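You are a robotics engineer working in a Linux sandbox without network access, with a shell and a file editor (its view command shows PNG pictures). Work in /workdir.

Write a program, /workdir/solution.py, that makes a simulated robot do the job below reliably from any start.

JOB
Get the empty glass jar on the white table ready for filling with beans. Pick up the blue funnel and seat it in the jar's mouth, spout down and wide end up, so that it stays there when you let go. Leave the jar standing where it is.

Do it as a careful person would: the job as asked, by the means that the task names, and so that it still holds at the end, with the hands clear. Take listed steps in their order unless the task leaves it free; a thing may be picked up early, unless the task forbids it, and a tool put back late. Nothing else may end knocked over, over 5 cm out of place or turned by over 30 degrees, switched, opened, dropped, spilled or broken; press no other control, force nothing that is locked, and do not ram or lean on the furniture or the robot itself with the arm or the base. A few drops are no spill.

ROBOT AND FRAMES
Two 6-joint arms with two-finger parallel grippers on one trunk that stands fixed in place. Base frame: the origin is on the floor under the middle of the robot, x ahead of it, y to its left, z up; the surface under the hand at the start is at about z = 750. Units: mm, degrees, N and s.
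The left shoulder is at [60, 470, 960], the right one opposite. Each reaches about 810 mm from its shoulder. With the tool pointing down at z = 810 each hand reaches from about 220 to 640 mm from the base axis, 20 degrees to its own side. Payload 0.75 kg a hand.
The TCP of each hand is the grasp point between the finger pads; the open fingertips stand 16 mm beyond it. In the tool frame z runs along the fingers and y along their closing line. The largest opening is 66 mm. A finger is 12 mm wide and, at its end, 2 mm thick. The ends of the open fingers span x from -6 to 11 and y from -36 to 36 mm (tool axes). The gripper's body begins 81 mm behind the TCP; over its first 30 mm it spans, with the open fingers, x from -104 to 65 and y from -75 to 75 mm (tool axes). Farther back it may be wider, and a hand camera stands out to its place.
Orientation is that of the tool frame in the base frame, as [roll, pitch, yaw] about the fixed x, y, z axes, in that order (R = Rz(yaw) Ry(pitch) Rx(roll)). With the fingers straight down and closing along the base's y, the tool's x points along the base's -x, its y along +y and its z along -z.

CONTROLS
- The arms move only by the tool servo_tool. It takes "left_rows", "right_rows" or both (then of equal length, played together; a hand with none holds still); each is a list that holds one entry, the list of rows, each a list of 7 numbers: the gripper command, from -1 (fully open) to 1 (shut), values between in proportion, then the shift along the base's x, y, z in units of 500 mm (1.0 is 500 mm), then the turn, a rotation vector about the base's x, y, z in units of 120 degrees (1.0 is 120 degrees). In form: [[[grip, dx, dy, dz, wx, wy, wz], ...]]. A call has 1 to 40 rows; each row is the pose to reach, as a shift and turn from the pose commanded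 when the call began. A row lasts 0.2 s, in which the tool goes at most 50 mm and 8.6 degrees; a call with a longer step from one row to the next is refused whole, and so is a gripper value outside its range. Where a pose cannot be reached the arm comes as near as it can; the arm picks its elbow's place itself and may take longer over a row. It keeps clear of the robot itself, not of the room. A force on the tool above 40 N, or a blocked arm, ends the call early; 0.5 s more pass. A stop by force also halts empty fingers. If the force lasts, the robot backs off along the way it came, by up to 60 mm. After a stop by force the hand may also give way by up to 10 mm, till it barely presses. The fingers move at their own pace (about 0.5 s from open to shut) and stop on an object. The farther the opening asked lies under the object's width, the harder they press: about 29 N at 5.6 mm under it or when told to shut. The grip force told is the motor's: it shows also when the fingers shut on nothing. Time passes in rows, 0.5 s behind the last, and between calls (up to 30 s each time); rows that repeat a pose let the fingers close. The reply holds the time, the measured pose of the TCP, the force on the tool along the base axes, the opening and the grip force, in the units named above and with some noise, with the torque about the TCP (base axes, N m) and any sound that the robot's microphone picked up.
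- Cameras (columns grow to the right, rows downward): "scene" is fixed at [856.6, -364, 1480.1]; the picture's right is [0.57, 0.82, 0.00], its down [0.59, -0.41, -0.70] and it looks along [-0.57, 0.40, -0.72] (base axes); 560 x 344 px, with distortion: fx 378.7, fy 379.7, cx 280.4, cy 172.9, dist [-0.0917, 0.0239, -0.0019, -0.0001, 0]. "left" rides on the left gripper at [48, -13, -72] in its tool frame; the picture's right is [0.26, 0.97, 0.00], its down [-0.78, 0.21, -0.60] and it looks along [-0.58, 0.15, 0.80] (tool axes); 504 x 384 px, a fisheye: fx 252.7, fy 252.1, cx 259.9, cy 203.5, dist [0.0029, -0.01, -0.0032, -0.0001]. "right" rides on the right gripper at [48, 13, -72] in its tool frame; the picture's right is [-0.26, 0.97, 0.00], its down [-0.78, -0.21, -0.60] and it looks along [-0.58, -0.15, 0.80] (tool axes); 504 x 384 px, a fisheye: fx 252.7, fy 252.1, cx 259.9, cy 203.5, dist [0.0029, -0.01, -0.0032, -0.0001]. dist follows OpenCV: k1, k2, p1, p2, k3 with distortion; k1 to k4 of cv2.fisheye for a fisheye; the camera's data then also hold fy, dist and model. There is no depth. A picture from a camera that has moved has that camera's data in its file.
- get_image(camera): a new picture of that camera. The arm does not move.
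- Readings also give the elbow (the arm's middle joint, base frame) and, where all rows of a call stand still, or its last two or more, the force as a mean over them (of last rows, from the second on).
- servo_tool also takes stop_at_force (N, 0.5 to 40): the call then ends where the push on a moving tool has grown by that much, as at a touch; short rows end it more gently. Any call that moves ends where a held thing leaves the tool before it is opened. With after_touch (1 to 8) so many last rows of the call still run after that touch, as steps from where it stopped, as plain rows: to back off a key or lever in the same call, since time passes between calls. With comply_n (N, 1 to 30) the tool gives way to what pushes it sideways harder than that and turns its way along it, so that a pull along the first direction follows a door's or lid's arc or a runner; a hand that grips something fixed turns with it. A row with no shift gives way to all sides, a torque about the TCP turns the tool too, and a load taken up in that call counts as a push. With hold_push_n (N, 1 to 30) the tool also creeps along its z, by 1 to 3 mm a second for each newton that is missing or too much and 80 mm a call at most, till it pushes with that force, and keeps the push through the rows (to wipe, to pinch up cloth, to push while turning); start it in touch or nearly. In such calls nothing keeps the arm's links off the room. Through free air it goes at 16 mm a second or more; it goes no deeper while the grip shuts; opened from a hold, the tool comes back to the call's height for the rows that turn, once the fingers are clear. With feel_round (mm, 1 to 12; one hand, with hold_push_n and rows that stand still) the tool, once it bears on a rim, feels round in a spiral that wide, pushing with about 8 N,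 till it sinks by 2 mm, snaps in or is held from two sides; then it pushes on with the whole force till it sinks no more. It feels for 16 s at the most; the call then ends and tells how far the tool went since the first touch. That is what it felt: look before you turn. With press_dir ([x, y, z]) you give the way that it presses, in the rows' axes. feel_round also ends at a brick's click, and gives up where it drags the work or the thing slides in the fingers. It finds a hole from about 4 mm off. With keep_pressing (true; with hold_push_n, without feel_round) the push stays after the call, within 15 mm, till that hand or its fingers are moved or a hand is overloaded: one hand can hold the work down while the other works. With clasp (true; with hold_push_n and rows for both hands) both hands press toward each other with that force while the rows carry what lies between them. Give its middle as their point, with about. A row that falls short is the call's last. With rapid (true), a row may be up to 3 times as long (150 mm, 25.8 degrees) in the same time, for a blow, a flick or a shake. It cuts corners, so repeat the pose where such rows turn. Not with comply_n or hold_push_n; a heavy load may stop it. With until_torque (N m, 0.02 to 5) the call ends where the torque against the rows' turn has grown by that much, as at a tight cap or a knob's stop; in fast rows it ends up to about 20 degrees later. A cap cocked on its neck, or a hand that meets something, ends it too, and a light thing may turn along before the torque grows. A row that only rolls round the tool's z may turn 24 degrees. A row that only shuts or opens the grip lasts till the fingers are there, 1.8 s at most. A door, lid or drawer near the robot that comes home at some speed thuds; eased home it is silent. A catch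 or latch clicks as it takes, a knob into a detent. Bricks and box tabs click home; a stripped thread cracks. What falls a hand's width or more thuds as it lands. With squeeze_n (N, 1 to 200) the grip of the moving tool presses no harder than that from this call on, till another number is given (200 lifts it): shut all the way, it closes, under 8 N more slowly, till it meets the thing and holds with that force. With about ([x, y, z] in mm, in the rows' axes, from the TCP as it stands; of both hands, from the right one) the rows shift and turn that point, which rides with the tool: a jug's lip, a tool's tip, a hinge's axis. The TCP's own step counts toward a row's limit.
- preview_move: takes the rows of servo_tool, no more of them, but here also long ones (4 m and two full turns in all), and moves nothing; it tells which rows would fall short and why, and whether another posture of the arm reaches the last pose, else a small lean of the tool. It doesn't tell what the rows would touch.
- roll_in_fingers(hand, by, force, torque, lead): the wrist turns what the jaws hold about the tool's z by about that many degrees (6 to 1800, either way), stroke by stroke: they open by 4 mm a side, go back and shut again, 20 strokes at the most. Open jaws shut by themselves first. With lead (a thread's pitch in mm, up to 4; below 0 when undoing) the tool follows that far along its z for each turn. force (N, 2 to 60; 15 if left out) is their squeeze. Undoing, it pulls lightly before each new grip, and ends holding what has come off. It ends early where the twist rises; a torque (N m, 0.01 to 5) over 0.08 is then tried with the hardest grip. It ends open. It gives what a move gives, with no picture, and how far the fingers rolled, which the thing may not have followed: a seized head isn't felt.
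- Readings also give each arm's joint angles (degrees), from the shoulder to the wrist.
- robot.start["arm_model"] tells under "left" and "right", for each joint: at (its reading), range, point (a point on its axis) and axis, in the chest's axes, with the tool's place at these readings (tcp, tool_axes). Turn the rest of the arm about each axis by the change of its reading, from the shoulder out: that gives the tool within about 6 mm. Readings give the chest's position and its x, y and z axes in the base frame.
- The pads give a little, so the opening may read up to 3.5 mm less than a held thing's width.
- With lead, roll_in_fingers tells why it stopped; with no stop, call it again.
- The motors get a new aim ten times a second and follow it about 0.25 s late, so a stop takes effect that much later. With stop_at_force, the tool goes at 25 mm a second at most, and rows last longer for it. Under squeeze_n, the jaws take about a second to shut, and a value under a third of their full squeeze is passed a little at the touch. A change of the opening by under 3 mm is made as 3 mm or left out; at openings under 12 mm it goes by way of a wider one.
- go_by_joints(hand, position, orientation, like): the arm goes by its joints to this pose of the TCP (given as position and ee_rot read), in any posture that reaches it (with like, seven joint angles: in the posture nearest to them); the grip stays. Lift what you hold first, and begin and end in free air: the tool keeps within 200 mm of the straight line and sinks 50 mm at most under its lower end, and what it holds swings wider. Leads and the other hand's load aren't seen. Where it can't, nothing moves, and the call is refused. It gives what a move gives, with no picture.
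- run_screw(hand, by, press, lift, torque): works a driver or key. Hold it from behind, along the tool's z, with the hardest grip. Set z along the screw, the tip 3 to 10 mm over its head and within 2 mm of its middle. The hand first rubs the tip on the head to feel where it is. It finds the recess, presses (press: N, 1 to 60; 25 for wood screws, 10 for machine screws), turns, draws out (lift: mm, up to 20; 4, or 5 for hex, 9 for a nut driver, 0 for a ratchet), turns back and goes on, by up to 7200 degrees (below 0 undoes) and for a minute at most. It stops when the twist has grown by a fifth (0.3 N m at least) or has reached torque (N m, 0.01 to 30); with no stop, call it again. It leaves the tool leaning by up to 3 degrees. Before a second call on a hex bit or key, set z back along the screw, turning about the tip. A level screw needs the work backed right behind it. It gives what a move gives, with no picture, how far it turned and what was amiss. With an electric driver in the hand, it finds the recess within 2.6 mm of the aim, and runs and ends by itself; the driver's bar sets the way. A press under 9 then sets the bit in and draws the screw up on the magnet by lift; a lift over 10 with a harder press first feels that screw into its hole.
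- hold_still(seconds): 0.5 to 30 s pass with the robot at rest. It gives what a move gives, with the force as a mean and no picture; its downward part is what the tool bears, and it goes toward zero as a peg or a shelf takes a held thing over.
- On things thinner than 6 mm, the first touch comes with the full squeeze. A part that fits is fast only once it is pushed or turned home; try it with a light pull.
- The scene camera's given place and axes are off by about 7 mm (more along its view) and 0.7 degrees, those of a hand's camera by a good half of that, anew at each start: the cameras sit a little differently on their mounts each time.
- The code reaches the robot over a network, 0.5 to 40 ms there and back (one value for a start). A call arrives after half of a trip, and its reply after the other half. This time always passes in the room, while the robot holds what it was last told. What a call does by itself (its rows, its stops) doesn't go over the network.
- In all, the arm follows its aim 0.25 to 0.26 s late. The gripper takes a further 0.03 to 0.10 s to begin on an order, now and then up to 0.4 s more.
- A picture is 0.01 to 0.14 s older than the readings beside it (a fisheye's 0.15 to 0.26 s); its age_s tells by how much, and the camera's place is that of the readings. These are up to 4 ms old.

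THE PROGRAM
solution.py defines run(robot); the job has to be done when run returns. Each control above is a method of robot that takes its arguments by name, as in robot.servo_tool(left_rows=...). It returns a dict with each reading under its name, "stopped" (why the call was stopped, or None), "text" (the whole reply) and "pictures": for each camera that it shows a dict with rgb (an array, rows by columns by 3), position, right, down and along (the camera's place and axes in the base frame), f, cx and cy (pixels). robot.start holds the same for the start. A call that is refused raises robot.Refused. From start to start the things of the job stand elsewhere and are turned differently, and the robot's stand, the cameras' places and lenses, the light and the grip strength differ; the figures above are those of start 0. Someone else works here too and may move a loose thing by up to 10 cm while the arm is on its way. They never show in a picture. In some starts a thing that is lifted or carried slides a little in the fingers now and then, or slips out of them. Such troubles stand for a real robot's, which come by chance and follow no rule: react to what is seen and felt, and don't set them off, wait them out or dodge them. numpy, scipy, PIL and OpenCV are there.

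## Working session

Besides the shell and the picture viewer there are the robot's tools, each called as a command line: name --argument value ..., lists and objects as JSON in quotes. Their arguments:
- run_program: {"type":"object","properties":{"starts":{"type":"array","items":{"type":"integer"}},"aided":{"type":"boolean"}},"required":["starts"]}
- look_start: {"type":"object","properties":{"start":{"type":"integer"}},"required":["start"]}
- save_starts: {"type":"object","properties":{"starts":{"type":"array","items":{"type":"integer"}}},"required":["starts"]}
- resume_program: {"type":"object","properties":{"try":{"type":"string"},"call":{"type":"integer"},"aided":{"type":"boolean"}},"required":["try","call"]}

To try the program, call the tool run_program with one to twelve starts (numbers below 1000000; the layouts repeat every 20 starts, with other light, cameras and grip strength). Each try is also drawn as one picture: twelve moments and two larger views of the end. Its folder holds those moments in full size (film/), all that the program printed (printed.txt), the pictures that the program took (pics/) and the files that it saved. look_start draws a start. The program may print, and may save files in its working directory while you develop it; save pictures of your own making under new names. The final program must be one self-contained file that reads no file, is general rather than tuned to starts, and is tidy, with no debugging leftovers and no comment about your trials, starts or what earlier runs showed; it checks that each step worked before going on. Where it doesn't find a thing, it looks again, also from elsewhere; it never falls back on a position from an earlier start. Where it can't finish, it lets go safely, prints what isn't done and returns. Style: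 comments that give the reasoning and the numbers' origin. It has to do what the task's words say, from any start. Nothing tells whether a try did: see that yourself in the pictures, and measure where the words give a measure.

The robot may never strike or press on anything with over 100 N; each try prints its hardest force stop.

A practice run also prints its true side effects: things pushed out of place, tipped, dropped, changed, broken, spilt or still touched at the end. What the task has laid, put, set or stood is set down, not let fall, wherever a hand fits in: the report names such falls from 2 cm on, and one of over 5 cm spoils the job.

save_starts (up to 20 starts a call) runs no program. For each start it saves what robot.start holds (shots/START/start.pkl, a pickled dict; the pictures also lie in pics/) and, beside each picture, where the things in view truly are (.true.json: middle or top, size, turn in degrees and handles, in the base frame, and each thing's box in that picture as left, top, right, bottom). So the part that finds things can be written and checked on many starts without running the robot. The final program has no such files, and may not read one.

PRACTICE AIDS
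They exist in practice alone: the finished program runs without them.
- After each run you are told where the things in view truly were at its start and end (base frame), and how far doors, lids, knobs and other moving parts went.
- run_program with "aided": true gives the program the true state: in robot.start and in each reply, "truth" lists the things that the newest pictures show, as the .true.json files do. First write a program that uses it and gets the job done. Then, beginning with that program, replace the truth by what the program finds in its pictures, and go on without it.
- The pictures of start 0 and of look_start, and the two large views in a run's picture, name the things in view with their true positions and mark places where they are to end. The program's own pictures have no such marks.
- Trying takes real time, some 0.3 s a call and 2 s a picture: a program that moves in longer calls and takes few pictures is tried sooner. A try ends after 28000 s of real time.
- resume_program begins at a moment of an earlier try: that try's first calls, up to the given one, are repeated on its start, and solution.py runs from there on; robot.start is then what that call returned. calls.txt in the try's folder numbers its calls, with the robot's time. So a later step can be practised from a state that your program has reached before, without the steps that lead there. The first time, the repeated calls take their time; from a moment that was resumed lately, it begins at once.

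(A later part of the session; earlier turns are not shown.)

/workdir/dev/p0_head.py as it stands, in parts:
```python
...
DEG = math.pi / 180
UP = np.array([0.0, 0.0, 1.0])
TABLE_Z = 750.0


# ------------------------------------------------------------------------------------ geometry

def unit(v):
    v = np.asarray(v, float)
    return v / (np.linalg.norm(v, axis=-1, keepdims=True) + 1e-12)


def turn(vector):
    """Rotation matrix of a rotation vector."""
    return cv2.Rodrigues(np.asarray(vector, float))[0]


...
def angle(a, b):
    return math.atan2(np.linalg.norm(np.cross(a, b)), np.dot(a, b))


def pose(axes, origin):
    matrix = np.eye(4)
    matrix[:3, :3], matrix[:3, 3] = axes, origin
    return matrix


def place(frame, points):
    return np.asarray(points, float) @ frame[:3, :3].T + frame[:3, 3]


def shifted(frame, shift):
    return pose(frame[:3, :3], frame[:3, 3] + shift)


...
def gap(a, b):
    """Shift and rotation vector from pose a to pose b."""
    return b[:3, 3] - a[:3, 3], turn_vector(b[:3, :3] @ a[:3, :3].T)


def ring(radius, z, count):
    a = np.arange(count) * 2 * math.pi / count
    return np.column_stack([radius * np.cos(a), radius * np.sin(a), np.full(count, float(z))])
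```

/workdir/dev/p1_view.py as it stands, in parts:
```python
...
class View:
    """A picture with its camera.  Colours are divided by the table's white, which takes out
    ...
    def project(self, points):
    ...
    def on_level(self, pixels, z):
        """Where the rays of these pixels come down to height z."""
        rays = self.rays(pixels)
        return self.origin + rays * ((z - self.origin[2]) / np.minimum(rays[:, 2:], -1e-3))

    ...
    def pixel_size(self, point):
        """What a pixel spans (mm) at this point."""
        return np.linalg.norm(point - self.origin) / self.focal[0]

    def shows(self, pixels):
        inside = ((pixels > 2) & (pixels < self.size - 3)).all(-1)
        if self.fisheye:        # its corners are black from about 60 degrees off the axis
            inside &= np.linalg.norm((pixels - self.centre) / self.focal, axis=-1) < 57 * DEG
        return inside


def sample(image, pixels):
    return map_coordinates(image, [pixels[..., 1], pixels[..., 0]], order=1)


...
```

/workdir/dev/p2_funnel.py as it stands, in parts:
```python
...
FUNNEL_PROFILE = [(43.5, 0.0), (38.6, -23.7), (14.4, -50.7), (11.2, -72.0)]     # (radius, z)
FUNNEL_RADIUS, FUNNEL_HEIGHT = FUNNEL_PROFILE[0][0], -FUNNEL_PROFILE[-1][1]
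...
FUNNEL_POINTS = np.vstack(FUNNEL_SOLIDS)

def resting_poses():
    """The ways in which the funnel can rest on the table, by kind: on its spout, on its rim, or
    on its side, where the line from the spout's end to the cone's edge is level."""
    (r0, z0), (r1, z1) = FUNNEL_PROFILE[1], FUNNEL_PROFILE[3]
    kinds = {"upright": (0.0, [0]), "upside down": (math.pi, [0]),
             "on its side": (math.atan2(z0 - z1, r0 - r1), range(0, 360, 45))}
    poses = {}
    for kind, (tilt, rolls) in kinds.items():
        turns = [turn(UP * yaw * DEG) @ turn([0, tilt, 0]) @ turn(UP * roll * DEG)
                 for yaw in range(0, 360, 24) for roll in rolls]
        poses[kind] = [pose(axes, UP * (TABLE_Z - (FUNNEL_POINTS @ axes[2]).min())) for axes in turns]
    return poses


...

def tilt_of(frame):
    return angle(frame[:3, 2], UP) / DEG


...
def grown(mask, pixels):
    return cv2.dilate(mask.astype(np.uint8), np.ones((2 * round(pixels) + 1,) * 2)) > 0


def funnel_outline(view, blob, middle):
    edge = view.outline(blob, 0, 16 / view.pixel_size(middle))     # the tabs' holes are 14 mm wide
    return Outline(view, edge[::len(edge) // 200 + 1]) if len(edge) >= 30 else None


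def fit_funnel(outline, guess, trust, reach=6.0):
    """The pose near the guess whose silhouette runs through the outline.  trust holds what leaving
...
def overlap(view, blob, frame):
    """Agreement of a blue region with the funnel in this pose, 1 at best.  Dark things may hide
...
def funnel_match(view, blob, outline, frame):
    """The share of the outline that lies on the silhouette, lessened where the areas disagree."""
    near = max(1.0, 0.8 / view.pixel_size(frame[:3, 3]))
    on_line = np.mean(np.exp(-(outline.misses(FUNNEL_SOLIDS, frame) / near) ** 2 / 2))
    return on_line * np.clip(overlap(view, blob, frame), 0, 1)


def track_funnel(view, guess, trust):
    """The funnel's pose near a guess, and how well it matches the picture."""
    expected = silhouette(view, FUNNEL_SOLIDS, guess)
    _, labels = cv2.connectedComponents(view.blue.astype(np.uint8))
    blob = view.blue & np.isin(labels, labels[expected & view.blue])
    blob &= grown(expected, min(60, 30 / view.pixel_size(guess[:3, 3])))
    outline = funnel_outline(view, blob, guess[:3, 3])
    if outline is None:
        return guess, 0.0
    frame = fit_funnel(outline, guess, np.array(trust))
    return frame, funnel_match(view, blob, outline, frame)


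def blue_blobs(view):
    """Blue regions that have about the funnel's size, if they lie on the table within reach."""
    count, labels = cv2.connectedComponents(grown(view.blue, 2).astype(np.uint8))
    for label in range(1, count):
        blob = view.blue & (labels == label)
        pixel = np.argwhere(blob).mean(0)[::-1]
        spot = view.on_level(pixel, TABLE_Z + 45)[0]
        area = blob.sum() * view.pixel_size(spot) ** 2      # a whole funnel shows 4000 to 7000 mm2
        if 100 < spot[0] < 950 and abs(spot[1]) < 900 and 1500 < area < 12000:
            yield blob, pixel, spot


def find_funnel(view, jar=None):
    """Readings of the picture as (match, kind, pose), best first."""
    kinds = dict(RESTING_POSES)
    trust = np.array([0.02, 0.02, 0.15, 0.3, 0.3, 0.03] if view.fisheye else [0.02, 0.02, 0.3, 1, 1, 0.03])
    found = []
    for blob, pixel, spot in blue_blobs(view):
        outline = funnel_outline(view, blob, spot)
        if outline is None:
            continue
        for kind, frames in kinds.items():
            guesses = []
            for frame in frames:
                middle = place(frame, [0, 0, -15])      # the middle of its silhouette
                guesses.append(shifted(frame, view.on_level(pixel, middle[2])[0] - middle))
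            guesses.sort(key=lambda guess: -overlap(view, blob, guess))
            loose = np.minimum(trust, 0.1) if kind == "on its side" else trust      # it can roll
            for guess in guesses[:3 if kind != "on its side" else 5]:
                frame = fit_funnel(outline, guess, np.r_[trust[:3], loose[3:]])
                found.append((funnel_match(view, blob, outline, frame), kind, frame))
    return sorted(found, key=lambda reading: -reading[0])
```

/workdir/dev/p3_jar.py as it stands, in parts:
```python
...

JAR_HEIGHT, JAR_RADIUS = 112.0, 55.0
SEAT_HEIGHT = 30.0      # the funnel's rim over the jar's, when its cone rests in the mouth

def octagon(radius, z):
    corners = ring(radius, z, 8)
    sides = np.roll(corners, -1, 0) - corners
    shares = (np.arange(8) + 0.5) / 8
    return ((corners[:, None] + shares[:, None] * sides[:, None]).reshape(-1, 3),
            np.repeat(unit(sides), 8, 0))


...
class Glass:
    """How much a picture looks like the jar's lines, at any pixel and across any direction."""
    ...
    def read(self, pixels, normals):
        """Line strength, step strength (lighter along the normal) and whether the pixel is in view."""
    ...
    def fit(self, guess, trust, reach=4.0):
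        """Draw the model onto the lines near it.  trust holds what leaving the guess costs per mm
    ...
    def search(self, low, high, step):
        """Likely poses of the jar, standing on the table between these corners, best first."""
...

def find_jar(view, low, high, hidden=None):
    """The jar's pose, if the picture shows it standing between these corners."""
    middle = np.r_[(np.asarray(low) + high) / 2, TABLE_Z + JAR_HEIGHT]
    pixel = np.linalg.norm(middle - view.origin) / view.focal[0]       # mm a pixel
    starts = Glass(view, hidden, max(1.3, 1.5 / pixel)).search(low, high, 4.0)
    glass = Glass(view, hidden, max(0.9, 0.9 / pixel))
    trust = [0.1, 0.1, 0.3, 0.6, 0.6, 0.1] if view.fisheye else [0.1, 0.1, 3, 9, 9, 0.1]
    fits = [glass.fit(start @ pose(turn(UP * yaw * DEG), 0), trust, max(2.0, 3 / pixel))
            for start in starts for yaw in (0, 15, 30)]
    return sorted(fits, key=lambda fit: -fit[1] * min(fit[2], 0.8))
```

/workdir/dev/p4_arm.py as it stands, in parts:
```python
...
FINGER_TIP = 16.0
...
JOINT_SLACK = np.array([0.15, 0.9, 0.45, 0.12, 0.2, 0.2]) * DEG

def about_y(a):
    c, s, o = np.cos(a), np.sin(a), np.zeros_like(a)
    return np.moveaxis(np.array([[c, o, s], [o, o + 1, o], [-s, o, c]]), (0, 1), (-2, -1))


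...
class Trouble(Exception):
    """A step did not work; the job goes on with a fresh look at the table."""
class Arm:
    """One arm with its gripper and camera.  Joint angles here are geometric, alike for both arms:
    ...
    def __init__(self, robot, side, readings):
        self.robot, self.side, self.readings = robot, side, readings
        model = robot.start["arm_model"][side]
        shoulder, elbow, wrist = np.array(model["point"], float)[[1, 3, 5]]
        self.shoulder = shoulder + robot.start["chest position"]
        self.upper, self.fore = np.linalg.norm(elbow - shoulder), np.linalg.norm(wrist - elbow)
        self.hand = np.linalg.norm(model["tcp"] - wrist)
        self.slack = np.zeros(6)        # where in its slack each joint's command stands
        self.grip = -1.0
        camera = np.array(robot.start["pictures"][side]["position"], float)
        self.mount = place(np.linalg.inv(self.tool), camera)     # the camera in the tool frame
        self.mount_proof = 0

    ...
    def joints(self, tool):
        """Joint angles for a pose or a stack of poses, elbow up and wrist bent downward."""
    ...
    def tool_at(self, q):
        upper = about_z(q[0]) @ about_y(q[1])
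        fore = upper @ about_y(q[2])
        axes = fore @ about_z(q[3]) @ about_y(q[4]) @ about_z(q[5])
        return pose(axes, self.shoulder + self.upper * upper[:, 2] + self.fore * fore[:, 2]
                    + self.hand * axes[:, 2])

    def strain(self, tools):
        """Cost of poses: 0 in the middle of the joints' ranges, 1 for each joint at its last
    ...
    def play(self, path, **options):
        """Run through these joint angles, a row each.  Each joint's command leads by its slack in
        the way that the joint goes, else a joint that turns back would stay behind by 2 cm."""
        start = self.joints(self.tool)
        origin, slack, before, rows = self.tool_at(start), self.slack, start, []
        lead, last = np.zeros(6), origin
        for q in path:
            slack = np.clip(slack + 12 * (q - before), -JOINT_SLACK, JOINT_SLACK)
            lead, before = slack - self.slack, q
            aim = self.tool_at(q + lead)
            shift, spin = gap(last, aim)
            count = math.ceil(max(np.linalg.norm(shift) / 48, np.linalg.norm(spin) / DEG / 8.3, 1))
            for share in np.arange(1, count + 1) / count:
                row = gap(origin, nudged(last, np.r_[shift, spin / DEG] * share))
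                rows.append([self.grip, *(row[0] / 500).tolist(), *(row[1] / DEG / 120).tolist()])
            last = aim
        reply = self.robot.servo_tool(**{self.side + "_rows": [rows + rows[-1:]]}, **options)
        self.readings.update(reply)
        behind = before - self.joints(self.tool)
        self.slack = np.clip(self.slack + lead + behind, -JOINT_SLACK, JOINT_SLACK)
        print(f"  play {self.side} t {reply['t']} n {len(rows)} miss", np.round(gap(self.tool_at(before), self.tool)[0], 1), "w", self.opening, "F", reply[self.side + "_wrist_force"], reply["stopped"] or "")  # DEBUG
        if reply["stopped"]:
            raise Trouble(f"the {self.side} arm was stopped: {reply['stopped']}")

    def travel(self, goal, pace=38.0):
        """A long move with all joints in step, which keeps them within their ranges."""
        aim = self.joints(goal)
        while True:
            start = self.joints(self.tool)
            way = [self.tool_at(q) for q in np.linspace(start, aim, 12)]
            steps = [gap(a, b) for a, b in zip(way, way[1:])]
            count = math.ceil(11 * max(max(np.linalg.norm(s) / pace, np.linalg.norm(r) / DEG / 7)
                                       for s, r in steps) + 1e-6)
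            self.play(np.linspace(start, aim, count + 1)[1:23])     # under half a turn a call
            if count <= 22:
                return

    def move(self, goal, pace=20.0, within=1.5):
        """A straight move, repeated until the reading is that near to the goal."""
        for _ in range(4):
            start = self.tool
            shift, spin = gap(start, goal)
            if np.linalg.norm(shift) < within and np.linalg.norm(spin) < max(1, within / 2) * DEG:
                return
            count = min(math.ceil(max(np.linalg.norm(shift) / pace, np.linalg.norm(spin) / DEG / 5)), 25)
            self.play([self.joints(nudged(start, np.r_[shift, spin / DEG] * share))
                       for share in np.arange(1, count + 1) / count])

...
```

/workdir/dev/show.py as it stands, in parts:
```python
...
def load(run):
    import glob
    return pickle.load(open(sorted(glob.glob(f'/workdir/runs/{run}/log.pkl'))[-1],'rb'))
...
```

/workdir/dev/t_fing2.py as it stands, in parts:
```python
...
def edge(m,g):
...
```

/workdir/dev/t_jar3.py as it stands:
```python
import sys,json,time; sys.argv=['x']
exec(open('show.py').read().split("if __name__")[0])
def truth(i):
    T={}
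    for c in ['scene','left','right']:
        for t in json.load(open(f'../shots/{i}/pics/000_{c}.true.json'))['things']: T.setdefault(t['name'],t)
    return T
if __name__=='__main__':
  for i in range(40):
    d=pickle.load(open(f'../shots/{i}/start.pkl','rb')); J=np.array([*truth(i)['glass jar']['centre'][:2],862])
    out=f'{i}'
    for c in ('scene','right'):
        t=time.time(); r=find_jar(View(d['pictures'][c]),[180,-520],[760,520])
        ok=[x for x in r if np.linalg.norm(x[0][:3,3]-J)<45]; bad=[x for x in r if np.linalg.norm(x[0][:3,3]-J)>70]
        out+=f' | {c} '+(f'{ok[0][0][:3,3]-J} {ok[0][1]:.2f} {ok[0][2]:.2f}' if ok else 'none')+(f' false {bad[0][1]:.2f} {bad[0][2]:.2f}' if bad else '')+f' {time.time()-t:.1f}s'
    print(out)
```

```bash
cd /workdir/dev; python3 - <<'EOF'
s=open('p2_funnel.py').read()
s=s[:s.index("def find_funnel")]+'''def read_blob(view, blob, outline, pixel, frames, tries):
    """Fit the funnel to a blue region, starting from the likeliest of these poses at their own
    heights.  A fit counts for less the farther it has to leave the height and tilt it began with."""
    trust = [0.02, 0.02, 0.15, 0.25, 0.25, 0.03] if view.fisheye else [0.02, 0.02, 0.3, 0.5, 0.5, 0.03]
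    guesses = []
    for frame in frames:
        middle = place(frame, [0, 0, -15])      # about the middle of its silhouette
        guesses.append(shifted(frame, view.on_level(pixel, middle[2])[0] - middle))
    for guess in sorted(guesses, key=lambda g: -overlap(view, blob, g))[:tries]:
        lying = 30 < tilt_of(guess) < 150       # then it can roll, and the tries are coarser
        frame = fit_funnel(outline, guess, np.minimum(trust, [1, 1, 1, 0.1, 0.1, 1]) if lying else trust)
        strayed = ((tilt_of(frame) - tilt_of(guess)) / 25) ** 2 + ((frame[2, 3] - guess[2, 3]) / 45) ** 2
        yield funnel_match(view, blob, outline, frame) * math.exp(-strayed / 2), frame


def find_funnel(view, others=(), jar=None):
    """The funnel's pose in this view, or None.  One silhouette can fit a standing and a lying
    funnel alike, so other views of the same moment help to choose."""
    readings = []
    for blob, outline, pixel, spot in blue_blobs(view):
        kinds = list(RESTING_POSES)
        if jar is not None and np.linalg.norm(view.on_level(pixel, SEAT_Z - 15)[0, :2] - jar[:2, 3]) < 70:
            kinds.append(SEATED_POSES)
        for frames in kinds:
            readings += read_blob(view, blob, outline, pixel, frames, 3 + len(frames) // 50)
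    readings = sorted((r for r in readings if r[0] > 0.5), key=lambda reading: -reading[0])[:8]
    scores = np.array([match for match, _ in readings])
    print("  readings", [(round(m, 2), round(tilt_of(f)), round(f[2, 3])) for m, f in readings])  # DEBUG
    for other in others:
        seconds = np.zeros(len(readings))
        for blob, outline, pixel, spot in blue_blobs(other):
            for i, (_, frame) in enumerate(readings):
                if np.linalg.norm(other.on_level(pixel, frame[2, 3] - 10)[0] - frame[:3, 3]) < 80:
                    match, second = next(read_blob(other, blob, outline, pixel, [frame], 1))
                    seconds[i] = max(seconds[i], match * (angle(frame[:3, 2], second[:3, 2]) < 20 * DEG))
        scores *= 0.3 + seconds
    return readings[np.argmax(scores)][1] if readings else None

'''
s=s.replace('''        if 100 < spot[0] < 950 and abs(spot[1]) < 900 and 1500 < area < 12000:
            yield blob, pixel, spot''','''        if 100 < spot[0] < 950 and abs(spot[1]) < 900 and 1500 < area < 20000:
            outline = funnel_outline(view, blob, spot)
            if outline is not None:
                yield blob, outline, pixel, spot''')
a=s.index("def resting_poses"); b=s.index("def tilt_of")
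s=s[:a]+'''def poses_tilted(tilt, rolls, height=None):
    """The funnel tilted so far toward all sides, with its rim's middle at this height, or else
    touching the table."""
    turns = [turn(UP * yaw * DEG) @ turn([0, tilt, 0]) @ turn(UP * roll * DEG)
             for yaw in range(0, 360, 24) for roll in rolls]
    return [pose(axes, UP * (height or TABLE_Z - (FUNNEL_POINTS @ axes[2]).min())) for axes in turns]


# It can rest on its spout, on its rim, or on its side, where the line from the spout's end to the
# cone's edge is level.
LYING_TILT = math.atan2(*np.subtract(FUNNEL_PROFILE[1], FUNNEL_PROFILE[3])[::-1])
RESTING_POSES = [poses_tilted(0, [0]), poses_tilted(math.pi, [0]),
                 poses_tilted(LYING_TILT, range(0, 360, 45))]
SEATED_POSES = poses_tilted(0, [0], SEAT_Z) + poses_tilted(25 * DEG, range(0, 360, 60), SEAT_Z)


'''+s[b:]
s=s.replace("fit_funnel(outline, guess, np.array(trust))","fit_funnel(outline, guess, trust)")
open('p2_funnel.py','w').write(s)

s=open('p0_head.py').read()
s=s.replace("TABLE_Z = 750.0\n","""TABLE_Z = 750.0
JAR_HEIGHT, JAR_RADIUS = 112.0, 55.0
SEAT_HEIGHT = 30.0      # the funnel's rim over the jar's, when its cone rests in the mouth
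SEAT_Z = TABLE_Z + JAR_HEIGHT + SEAT_HEIGHT
CARRY_Z = TABLE_Z + JAR_HEIGHT + 25     # all that travels stays above this: the jar is the tallest thing
""")
open('p0_head.py','w').write(s)

s=open('p3_jar.py').read()
a=s.index("JAR_HEIGHT, JAR_RADIUS"); b=s.index("def octagon")
s=s[:a]+"\n"+s[b:]
s=s[:s.index("def find_jar")]+'''def find_jar(view, low=(170, -560), high=(800, 560), hidden=None):
    """The jar's pose, if the picture shows it standing between these corners.  Of the model's
    lines a jar shows about half, other things a quarter at the most."""
    pixel = view.pixel_size(np.r_[np.add(low, high) / 2, TABLE_Z + JAR_HEIGHT])
    starts = Glass(view, hidden, max(1.3, 1.5 / pixel)).search(low, high, 4.0)
    glass = Glass(view, hidden, max(0.9, 0.9 / pixel))
    trust = [0.1, 0.1, 0.3, 0.6, 0.6, 0.1] if view.fisheye else [0.1, 0.1, 3, 9, 9, 0.1]
    best, least = None, 0.32
    for start, yaw in itertools.product(starts, (0, 15, 30)):
        frame, found, seen = glass.fit(start @ pose(turn(UP * yaw * DEG), 0), trust, max(2.0, 3 / pixel))
        if found * min(seen / 0.75, 1) > least:
            best, least = frame, found * min(seen / 0.75, 1)
    print("  find jar", None if best is None else best[:3, 3], None if best is None else best[:2, 2] / DEG, round(least, 2))  # DEBUG
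    return best


def track_jar(view, guess, trust, hidden=None):
    pixel = view.pixel_size(guess[:3, 3])
    return Glass(view, hidden, max(0.9, 0.9 / pixel)).fit(guess, trust, max(1.5, 3 / pixel))

'''
open('p3_jar.py','w').write(s)

s=open('p4_arm.py').read()
s=s.replace('''        behind = before - self.joints(self.tool)
        self.slack = np.clip(self.slack + lead + behind, -JOINT_SLACK, JOINT_SLACK)
''','''        # A joint that has stuck stands in its slack by what it is behind; one that has run, at the edge.
        reached = self.joints(self.tool)
        stuck = np.exp(-np.abs(reached - start) / (0.6 * DEG))
        self.slack = np.clip(slack + stuck * (before - reached), -JOINT_SLACK, JOINT_SLACK)
''')
s=s.replace('''        lead, last = np.zeros(6), origin
''','''        last = origin
''').replace('''            lead, before = slack - self.slack, q
            aim = self.tool_at(q + lead)
''','''            aim, before = self.tool_at(q + slack - self.slack), q
''')
a=s.index("    def travel("); b=s.index("    def move(")
s=s[:a]+'''    def lowest(self, tool):
        """Height of the lowest point of the hand and of what it holds."""
        points = HAND_POINTS if self.held is None else np.vstack([HAND_POINTS, place(self.held, FUNNEL_POINTS)])
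        return place(tool, points)[:, 2].min()

    def raised(self, tool, z=CARRY_Z):
        return shifted(tool, UP * max(0.0, z - self.lowest(tool)))

    def travel(self, goal):
        """A long move above all things.  The joints go in step, which keeps them in their ranges."""
        if self.lowest(self.tool) < CARRY_Z - 10:
            self.move(self.raised(self.tool), within=8)
        aim = self.joints(self.raised(goal))
        while True:
            start = self.joints(self.tool)
            way = [self.tool_at(q) for q in np.linspace(start, aim, 12)]
            pace = 38 if self.held is None else 25
            count = math.ceil(11 * max(max(np.linalg.norm(shift) / pace, np.linalg.norm(spin) / DEG / 7)
                                       for shift, spin in map(gap, way, way[1:])) + 1e-6)
            path = np.linspace(start, aim, count + 1)[1:23]     # under half a turn a call
            self.play([self.joints(self.raised(self.tool_at(q))) for q in path])
            if count <= 22:
                return

    def park(self):
        """Fold up beside the shoulder, out of the other arm's way."""
        if np.linalg.norm(gap(self.tool, self.tool_at(PARKED))[0]) > 40:
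            self.travel(self.tool_at(PARKED))

'''+s[b:]
s=s.replace('''        self.grip = -1.0
''','''        self.grip = -1.0
        self.held = None                # the funnel's pose in the tool frame, while it is held
''')
s=s.replace('''

def about_y(a):''','''PARKED = np.array([0, -10, 100, 0, 90, 0]) * DEG
# Points on the hand, in the tool frame: half-open fingers, camera, body and wrist.
HAND_POINTS = np.array([*itertools.product((-5, 6), (-21, 21), [FINGER_TIP]),
                        *itertools.product((-18, 16), (-38, 38), [-30]),
                        *itertools.product((30, 68), (-33, 33), [-58]),
                        *itertools.product((-104, -50, 10, 65), (-75, -25, 25, 75), (-81, -111)),
                        *itertools.product((-45, 45), (-45, 45), (-160, -220))], float)


def about_y(a):''')
open('p4_arm.py','w').write(s)
EOF
cat > p5_plan.py <<'EOF'

# ------------------------------------------------------------------------------------ planning
# The funnel is wider than the fingers open, so they pinch its wall, one inside and one outside.

WALL_SLOPE = 10 * DEG       # the band under the rim tapers by this much
GRIP_DEPTH = 14.0           # the band is 24 mm deep, then the cone would meet the inner finger
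APPROACH_OPENING = 36.0     # leaves 17 mm on either side of the wall
FIRST_LOOK = 110.0          # from here the whole funnel shows, even 3 cm off its expected place
HOVER = 70.0                # over the seat; the spout then clears the jar's mouth by 28 mm
PLINTH_X, PLINTH_Z = 170.0, 835.0       # front and top of the plate that the arms stand on
YAWS = np.array([pose(turn(UP * yaw * DEG), 0) for yaw in range(0, 360, 10)])


def wall_grasp(bearing, lean, side):
    """The tool in the funnel's frame, pinching the wall at this bearing and leaning along the
    wall; a positive lean lowers the camera.  side tells which finger is outside."""
    outward = np.array([math.cos(bearing), math.sin(bearing), 0])
    down = -UP * math.cos(WALL_SLOPE) - outward * math.sin(WALL_SLOPE)
    y = side * (outward * math.cos(WALL_SLOPE) - UP * math.sin(WALL_SLOPE))
    z = turn(-y * lean) @ down
    middle = outward * (FUNNEL_RADIUS - 0.7) + down * GRIP_DEPTH / 2
    return pose(np.column_stack([np.cross(y, z), y, z]),
                middle - z * (FINGER_TIP - GRIP_DEPTH / 2 / math.cos(lean)))


def wall_grasps():
    """All grasps with their costs.  The tabs cover 32 degrees to either side of the x axis, and
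    a finger 20 more.  The camera sees the funnel and the jar best with a slight positive lean."""
    grasps, costs = [], []
    for half, offset, lean, side in itertools.product((90, 270), range(-35, 36, 10), range(-55, 46, 10), (-1, 1)):
        grasps.append(wall_grasp((half + offset) * DEG, lean * DEG, side))
        costs.append(0.2 * (offset / 35) ** 2 + ((lean - 15) / (25 if lean > 15 else 55)) ** 2)
    return np.array(grasps), np.array(costs)


GRASPS, GRASP_COSTS = wall_grasps()


def stood_off(funnel, grasp, distance):
    """The tool drawn back from a grasp (or from a stack of them), half-way between the
    directions of the wall and of the fingers; both lie in the wall's plane."""
    along = grasp[..., :3, 2]
    closing = grasp[..., :3, 1]
    wall = unit(UP - closing * closing[..., 2:])
    tool = np.array(grasp)
    tool[..., :3, 3] += distance * unit(wall - along)
    return funnel @ tool


def lifted(tools, height):
    tools = np.array(tools)
    tools[..., 2, 3] += height
    return tools


def clutter_in(view):
    """Places of the coloured things on the table (bowls, a sponge), all under 6 cm high."""
    rgb = cv2.GaussianBlur(view.rgb, (0, 0), 1.0)
    coloured = (np.ptp(rgb, axis=2) > 0.2) & ~grown(view.blue, 4)
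    spots = view.on_level(np.argwhere(coloured)[::5, ::-1], TABLE_Z + 35)[:, :2]
    return cKDTree(np.vstack([spots, [(-1e4, 0)]]))


def bare_table(view, spots):
    """For each spot, whether the picture shows nothing but the table's white for 6 cm around."""
    grey = cv2.GaussianBlur(view.rgb, (0, 0), 0.8)
    plain = (grey.min(2) > 0.6) & (np.ptp(grey, axis=2) < 0.1)
    pixels = view.project(spots[:, None] + np.vstack([ring(r, 0, 16) for r in (12, 28, 44, 60)]))
    return (view.shows(pixels) & (sample(plain * 1.0, pixels) > 0.5)).all(1)


class Planner:
    """Weighs arm poses against the joints' ranges and the things on the table."""

    def __init__(self, jar, clutter):
        self.jar, self.clutter = jar, clutter

    def cost(self, arm, tools):
        points = HAND_POINTS @ np.swapaxes(tools[..., :3, :3], -1, -2) + tools[..., None, :3, 3]
        x, z = points[..., 0], points[..., 2]
        to_jar = np.maximum(np.linalg.norm(points[..., :2] - self.jar[:2, 3], axis=-1) - JAR_RADIUS,
                            z - TABLE_Z - JAR_HEIGHT)
        room = np.min([z - TABLE_Z, to_jar, np.maximum(x - PLINTH_X, z - PLINTH_Z)], 0).min(-1)
        low = z < TABLE_Z + 70
        near = np.full(z.shape, np.inf)
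        near[low] = self.clutter.query(points[low][:, :2])[0]
        return (arm.strain(tools) + np.where(room < 6, np.inf, (np.maximum(40 - room, 0) / 30) ** 2)
                + 2 * np.clip(1 - near.min(-1) / 35, 0, 1))

    def picking(self, arm, funnel, grasps=GRASPS):
        """Cost of each grasp: looking, coming near, gripping and lifting."""
        return np.max([self.cost(arm, stood_off(funnel, grasps, distance)) for distance in (FIRST_LOOK, 45, 0)]
                      + [self.cost(arm, lifted(funnel @ grasps, CARRY_Z - TABLE_Z))], 0)

    def setting(self, arm, target, grasps=GRASPS):
        """Cost of bringing the funnel down to the target, for each of YAWS and each grasp."""
        tools = (target @ YAWS)[:, None] @ grasps
        height = max(HOVER, CARRY_Z + FUNNEL_HEIGHT - target[2, 3])
        return np.maximum(self.cost(arm, tools), arm.strain(lifted(tools, height)))

    def seat(self):
        return pose(np.eye(3), [*self.jar[:2, 3], SEAT_Z])

    def relay_spots(self, views):
        """Free spots for a funnel standing on its spout, those in easy reach of both arms first."""
        spots = np.array(list(itertools.product(range(280, 560, 20), range(-300, 301, 20), [TABLE_Z])), float)
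        free = (np.any([bare_table(view, spots) for view in views], 0)
                & (np.linalg.norm(spots[:, :2] - self.jar[:2, 3], axis=1) > 170)
                & (self.clutter.query(spots[:, :2])[0] > 110))
        spots = spots[free]
        # Well in from the table's edge, so that it stays on the table should it tip over.
        order = np.argsort(np.hypot(spots[:, 0] - 390, spots[:, 1]) + np.abs(spots[:, 1]))
        return [pose(np.eye(3), spot + UP * FUNNEL_HEIGHT) for spot in spots[order]]

    def choose(self, arms, funnel, views):
        """The arm and the grasp for the next pick.  Where one arm can't reach both things with ease,
        it pays to stand the funnel between the arms first; then the spot for that comes third."""
        seating = {arm: GRASP_COSTS + self.setting(arm, self.seat()).min(0) for arm in arms}
        options = []
        for arm in arms:
            picking = self.picking(arm, funnel)
            options.append((picking + seating[arm], arm, None))
            for spot in self.relay_spots(views)[:1]:
                if tilt_of(funnel) < 20 and np.linalg.norm(gap(funnel, spot)[0]) < 60:
                    continue
                onward = min((self.picking(other, spot) + seating[other]).min() for other in arms)
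                options.append((picking + GRASP_COSTS + self.setting(arm, spot).min(0) + onward + 1.0, arm, spot))
        costs, arm, spot = min(options, key=lambda option: option[0].min())
        print("  options", [(o[1].side, o[2] is not None, round(o[0].min(), 2)) for o in options])  # DEBUG
        if not np.isfinite(costs.min()):
            raise Trouble("no grasp of the funnel is within reach")
        return arm, GRASPS[np.argmin(costs)], spot

EOF
cat > t_plan.py <<'EOF'
exec(open('t_jar3.py').read().split("if __name__=='__main__':")[0]); exec(open('p5_plan.py').read())
class Rb: pass
for i in range(20):
    d=pickle.load(open(f'../shots/{i}/start.pkl','rb')); T=truth(i); rb=Rb(); rb.start=d
    arms=[Arm(rb,s,dict(d)) for s in('left','right')]
    t=time.time(); V=[View(d['pictures'][c]) for c in('scene','left','right')]
    import io,contextlib
    with contextlib.redirect_stdout(io.StringIO()): J=find_jar(V[0]); F=find_funnel(V[0],V[1:],J)
    P=Planner(J,clutter_in(V[0])); a,G,spot=P.choose(arms,F,V)
    w=unit(UP-G[:3,1]*G[2,1]); lean=math.atan2(-G[:3,0]@w,-G[:3,2]@w)/DEG
    print(i,T['funnel']['tilt'],round(tilt_of(F)),a.side,'lean',round(lean),a.joints(F@G)/DEG,None if spot is None else spot[:2,3],round(time.time()-t,1))
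EOF
python3 t_plan.py
```

```text
  options [('left', False, np.float64(4.3)), ('left', True, np.float64(1.94)), ('right', False, np.float64(2.76)), ('right', True, np.float64(3.65))]
0 0 1 left lean 15 [-33.6  50.9  67.4  -8.6  44.7 -11. ] [380.   0.] 4.3
  options [('left', False, np.float64(2.48)), ('left', True, np.float64(2.57)), ('right', False, np.float64(0.91)), ('right', True, np.float64(3.36))]
1 0 1 right lean 5 [ 68.7  54.2  59.3 -12.   62.9   7.4] None 3.7
  options [('left', False, np.float64(2.42)), ('left', True, np.float64(1.92)), ('right', False, np.float64(inf)), ('right', True, np.float64(inf))]
2 0 3 left lean 15 [-13.1  51.3  63.9  -8.6  51.8  -1.2] [360.   0.] 3.9
  options [('left', False, np.float64(1.79)), ('left', True, np.float64(1.95)), ('right', False, np.float64(1.16)), ('right', True, np.float64(2.19))]
3 0 2 right lean 25 [ 65.3  56.4  58.2 -14.8  44.   57.8] None 3.4
  options [('left', False, np.float64(0.91)), ('left', True, np.float64(1.93)), ('right', False, np.float64(3.66)), ('right', True, np.float64(5.58))]
4 0 1 left lean 5 [-55.   33.8  96.4  12.   54.4 -52.9] None 4.6
  options [('left', False, np.float64(0.91)), ('left', True, np.float64(1.91)), ('right', False, np.float64(inf)), ('right', True, np.float64(inf))]
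5 0 0 left lean 5 [-22.2  40.2  85.8 -13.8  54.6  33.8] None 4.4
  options [('left', False, np.float64(3.75)), ('left', True, np.float64(2.1)), ('right', False, np.float64(4.65)), ('right', True, np.float64(6.15))]
6 0 1 left lean 25 [-39.1  57.6  56.5  -7.9  40.8  39.7] [400.   0.] 4.1
  options [('left', False, np.float64(2.41)), ('left', True, np.float64(1.94)), ('right', False, np.float64(inf)), ('right', True, np.float64(inf))]
7 0 1 left lean 15 [-37.   50.8  66.8  -3.   45.6  45.5] [380.   0.] 4.5
  options [('left', False, np.float64(0.93)), ('left', True, np.float64(1.94)), ('right', False, np.float64(inf)), ('right', True, np.float64(inf))]
8 0 3 left lean 5 [-49.7  35.1  94.5  14.6  54.3 -62.1] None 4.7
  options [('left', False, np.float64(inf)), ('left', True, np.float64(2.42)), ('right', False, np.float64(0.95)), ('right', True, np.float64(1.92))]
9 0 2 right lean 15 [ 52.4  50.3  68.8 -21.8  56.2 113. ] None 4.8
  options [('left', False, np.float64(3.67)), ('left', True, np.float64(1.99)), ('right', False, np.float64(0.91)), ('right', True, np.float64(1.98))]
10 0 1 right lean 5 [ 65.   32.1 100.1 -12.1  39.4 -13.9] None 4.4
  options [('left', False, np.float64(2.39)), ('right', False, np.float64(0.99))]
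11 0 1 right lean 5 [ 53.5  56.9  53.4   1.9  59.9 -77.5] None 3.9
  options [('left', False, np.float64(0.91)), ('left', True, np.float64(3.44)), ('right', False, np.float64(inf)), ('right', True, np.float64(inf))]
12 0 3 left lean 5 [-25.6  45.2  72.7  -7.1  56.4 -18.5] None 3.5
  options [('left', False, np.float64(0.95)), ('left', True, np.float64(1.96)), ('right', False, np.float64(inf)), ('right', True, np.float64(inf))]
13 0 0 left lean 15 [-14.9  35.7  94.6 -18.1  36.6  86.2] None 3.7
  options [('left', False, np.float64(2.51)), ('left', True, np.float64(1.99)), ('right', False, np.float64(1.96)), ('right', True, np.float64(2.89))]
14 0 1 right lean 35 [ 53.5  63.7  49.3  27.5  38.  -65.2] None 4.2
  options [('left', False, np.float64(1.3)), ('left', True, np.float64(2.0)), ('right', False, np.float64(1.04)), ('right', True, np.float64(2.18))]
15 0 1 right lean -5 [60.8 50.4 66.4 12.7 61.2 36.3] None 3.7
  options [('left', False, np.float64(inf)), ('left', True, np.float64(1.93)), ('right', False, np.float64(2.12)), ('right', True, np.float64(2.97))]
16 0 2 left lean 15 [-42.9  38.2  90.2  -8.3  36.1  60.1] [380.   0.] 4.5
  options [('left', False, np.float64(2.0)), ('left', True, np.float64(2.09)), ('right', False, np.float64(1.06)), ('right', True, np.float64(2.17))]
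17 0 0 right lean 15 [ 71.1  58.8  52.2 -13.   55.5  79. ] None 4.1
  options [('left', False, np.float64(1.78)), ('left', True, np.float64(2.12)), ('right', False, np.float64(2.2)), ('right', True, np.float64(3.26))]
18 61 58 left lean 35 [-43.3  52.2  85.1 -71.5  68.6  77. ] None 3.3
  options [('left', False, np.float64(inf)), ('left', True, np.float64(2.11)), ('right', False, np.float64(0.91)), ('right', True, np.float64(1.91))]
19 0 1 right lean 5 [ 56.6  32.6  97.9  -4.6  39.4 -47.7] None 3.5
```

```bash
cd /workdir; ls; ls dev; wc -l dev/*.py; cat dev/p0_head.py dev/p1_view.py
```

```text
dev
pics
runs
shots
solution.py
start0
v
base.py
cam.py
e1.py
e2.py
e3.py
fun.py
jar.py
kin.py
p0_head.py
p1_view.py
p2_funnel.py
p3_jar.py
p4_arm.py
p5_plan.py
show.py
t_col.py
t_fing.py
t_fing2.py
t_fr.py
t_fr2.py
t_fun.py
t_fun3.py
t_jar.py
t_jar2.py
t_jar3.py
t_mask.py
t_plan.py
t_plat.py
   39 dev/base.py
   22 dev/cam.py
   20 dev/e1.py
   19 dev/e2.py
   55 dev/e3.py
   59 dev/fun.py
   29 dev/jar.py
   24 dev/kin.py
   76 dev/p0_head.py
  120 dev/p1_view.py
  150 dev/p2_funnel.py
  131 dev/p3_jar.py
  199 dev/p4_arm.py
  133 dev/p5_plan.py
   31 dev/show.py
   16 dev/t_col.py
   14 dev/t_fing.py
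   40 dev/t_fing2.py
   20 dev/t_fr.py
   26 dev/t_fr2.py
   31 dev/t_fun.py
   11 dev/t_fun3.py
   37 dev/t_jar.py
   40 dev/t_jar2.py
   16 dev/t_jar3.py
   10 dev/t_mask.py
   11 dev/t_plan.py
   18 dev/t_plat.py
 1397 total
"""Seat the blue funnel in the mouth of the glass jar.

Units are mm and radians; angles written as numbers are in degrees.  A pose is a 4 x 4 matrix.
"""
import itertools
import math

import cv2
import numpy as np
from scipy.ndimage import gaussian_filter, map_coordinates
from scipy.optimize import least_squares
from scipy.spatial import cKDTree
from scipy.spatial.transform import Rotation

DEG = math.pi / 180
UP = np.array([0.0, 0.0, 1.0])
TABLE_Z = 750.0
JAR_HEIGHT, JAR_RADIUS = 112.0, 55.0
SEAT_HEIGHT = 30.0      # the funnel's rim over the jar's, when its cone rests in the mouth
SEAT_Z = TABLE_Z + JAR_HEIGHT + SEAT_HEIGHT
CARRY_Z = TABLE_Z + JAR_HEIGHT + 25     # all that travels stays above this: the jar is the tallest thing


# ------------------------------------------------------------------------------------ geometry

def unit(v):
    v = np.asarray(v, float)
    return v / (np.linalg.norm(v, axis=-1, keepdims=True) + 1e-12)


def turn(vector):
    """Rotation matrix of a rotation vector."""
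    return cv2.Rodrigues(np.asarray(vector, float))[0]


def turn_vector(matrix):
    return Rotation.from_matrix(matrix).as_rotvec()


def swing(a, b):
    """The smallest rotation that takes direction a to direction b."""
    return turn(unit(np.cross(a, b)) * angle(a, b))


def angle(a, b):
    return math.atan2(np.linalg.norm(np.cross(a, b)), np.dot(a, b))


def pose(axes, origin):
    matrix = np.eye(4)
    matrix[:3, :3], matrix[:3, 3] = axes, origin
    return matrix


def place(frame, points):
    return np.asarray(points, float) @ frame[:3, :3].T + frame[:3, 3]


def shifted(frame, shift):
    return pose(frame[:3, :3], frame[:3, 3] + shift)


def nudged(frame, x):
    """The frame shifted by x[:3] (mm) and turned about its origin by x[3:] (degrees)."""
    return pose(turn(x[3:] * DEG) @ frame[:3, :3], frame[:3, 3] + x[:3])


def gap(a, b):
    """Shift and rotation vector from pose a to pose b."""
    return b[:3, 3] - a[:3, 3], turn_vector(b[:3, :3] @ a[:3, :3].T)


def ring(radius, z, count):
    a = np.arange(count) * 2 * math.pi / count
    return np.column_stack([radius * np.cos(a), radius * np.sin(a), np.full(count, float(z))])


# ------------------------------------------------------------------------------------ pictures

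class View:
    """A picture with its camera.  Colours are divided by the table's white, which takes out
    the brightness and the colour cast."""

    def __init__(self, picture):
        u, _, vt = np.linalg.svd(np.column_stack([picture[k] for k in ("right", "down", "along")]))
        self.axes = u @ vt
        self.origin = np.array(picture["position"], float)
        self.focal = np.array([picture["f"], picture.get("fy", picture["f"])])
        self.centre = np.array([picture["cx"], picture["cy"]])
        self.dist = np.array(picture.get("dist", np.zeros(5)), float)
        self.fisheye = picture.get("model") == "fisheye"
        rgb = np.asarray(picture["rgb"], np.float32)
        light = rgb.sum(2)
        white = (light >= np.percentile(light, 60)) & (rgb.min(2) > 0.7 * rgb.max(2))
        self.rgb = rgb / np.median(rgb[white] if white.any() else rgb.reshape(-1, 3) + 1, 0)
        self.size = np.array(light.shape[::-1])
        # Against the table's white the funnel reads about (0.29, 0.43, 0.48), while greys read alike
        # in all three.  The threshold is half of the funnel's lead of green and blue over red; in
        # deeper blues, such as water bottles, blue leads green by more.
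        red, green, blue = np.moveaxis(cv2.GaussianBlur(self.rgb, (0, 0), 0.8), -1, 0)
        self.blue = (((green + blue) / 2 - red > 0.075) & (blue > green - 0.02)
                     & (cv2.GaussianBlur(green - red - (blue - green), (0, 0), 1.5) > 0))
        self.dark = (self.rgb.max(2) < 0.45) & ~self.blue

    def project(self, points):
        x, y, z = np.moveaxis((np.asarray(points, float) - self.origin) @ self.axes, -1, 0)
        k = self.dist
        if self.fisheye:
            r = np.hypot(x, y) + 1e-9
            t = np.minimum(np.arctan2(r, z), 1.5)
            s = t * np.polyval([*k[3::-1], 1], t * t) / r
            return np.stack([x * s, y * s], -1) * self.focal + self.centre
        x, y = x / np.maximum(z, 1), y / np.maximum(z, 1)
        r2 = np.minimum(x * x + y * y, 2)
        s = np.polyval([k[4], k[1], k[0], 1], r2)
        return np.stack([x * s + 2 * k[2] * x * y + k[3] * (r2 + 2 * x * x),
                         y * s + 2 * k[3] * x * y + k[2] * (r2 + 2 * y * y)],
                        -1) * self.focal + self.centre

    def rays(self, pixels):
        p = (np.asarray(pixels, float).reshape(-1, 2) - self.centre) / self.focal
        if self.fisheye:
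            t = r = np.linalg.norm(p, axis=1) + 1e-9
            for _ in range(8):
                t = r / np.polyval([*self.dist[3::-1], 1], t * t)
            rays = np.column_stack([p * (np.sin(t) / r)[:, None], np.cos(t)])
        else:
            p = cv2.undistortPoints(p[:, None], np.eye(3), self.dist)[:, 0]
            rays = unit(np.column_stack([p, np.ones(len(p))]))
        return rays @ self.axes.T

    def on_level(self, pixels, z):
        """Where the rays of these pixels come down to height z."""
        rays = self.rays(pixels)
        return self.origin + rays * ((z - self.origin[2]) / np.minimum(rays[:, 2:], -1e-3))

    def outline(self, mask, channel, gap_width=0):
        """Sub-pixel points of a dark region's outer edge, where it stands against a light ground.
        Where something dark borders on it, the edge may not be its own.  Edges that face the region
        again within gap_width pixels belong to holes and highlights, and are left out too."""
        image = cv2.GaussianBlur(self.rgb[..., channel], (0, 0), 0.6)
        steps = np.arange(-3, 4.01, 0.25)
        found = [np.zeros((0, 2))]
        for contour in cv2.findContours(mask.astype(np.uint8), cv2.RETR_EXTERNAL,
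                                        cv2.CHAIN_APPROX_NONE)[0]:
            points = contour[:, 0].astype(float)
            if len(points) < 20:
                continue
            outward = unit(np.roll(points, -3, 0) - np.roll(points, 3, 0))[:, ::-1] * [-1, 1]
            across = sample(image, points[:, None] + steps[:, None] * outward[:, None])
            inner, outer = across[:, :3].mean(1), across[:, -3:].mean(1)
            half_way = steps[0] + 0.25 * ((across < (inner + outer)[:, None] / 2).sum(1) - 0.5)
            beyond = points[:, None] + np.arange(3, gap_width)[:, None] * outward[:, None]
            clear = (outer > 0.55) & (outer - inner > 0.15) & (sample(mask * 1.0, beyond).sum(1) < 1)
            found.append((points + half_way[:, None] * outward)[clear])
        return np.vstack(found)

    def pixel_size(self, point):
        """What a pixel spans (mm) at this point."""
        return np.linalg.norm(point - self.origin) / self.focal[0]

    def shows(self, pixels):
        inside = ((pixels > 2) & (pixels < self.size - 3)).all(-1)
        if self.fisheye:        # its corners are black from about 60 degrees off the axis
            inside &= np.linalg.norm((pixels - self.centre) / self.focal, axis=-1) < 57 * DEG
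        return inside


def sample(image, pixels):
    return map_coordinates(image, [pixels[..., 1], pixels[..., 0]], order=1)


class Outline:
    """Edge pixels, laid on a flat picture plane that faces them, where convex solids have
    convex silhouettes."""

    def __init__(self, view, pixels):
        rays = view.rays(pixels)
        self.origin, self.scale = view.origin, view.focal[0]
        self.axes = swing(UP, unit(rays.mean(0)))
        self.points = self.flat(rays)

    def flat(self, rays):
        rays = rays @ self.axes
        return self.scale * rays[:, :2] / np.maximum(rays[:, 2:], 0.2 * np.abs(rays).max(1)[:, None])

    def misses(self, solids, frame):
        """Signed distance (pixels) of each edge point from the silhouette of the convex solids."""
        distances = []
        for solid in solids:
            corners = self.flat(place(frame, solid) - self.origin)
            hull = corners[cv2.convexHull(corners.astype(np.float32), returnPoints=False)[:, 0]]
            normals = unit(np.roll(hull, -1, 0) - hull)[:, ::-1] * [1, -1]
            distances.append((self.points @ normals.T - (normals * hull).sum(1)).max(1))
        return np.min(distances, 0)
```

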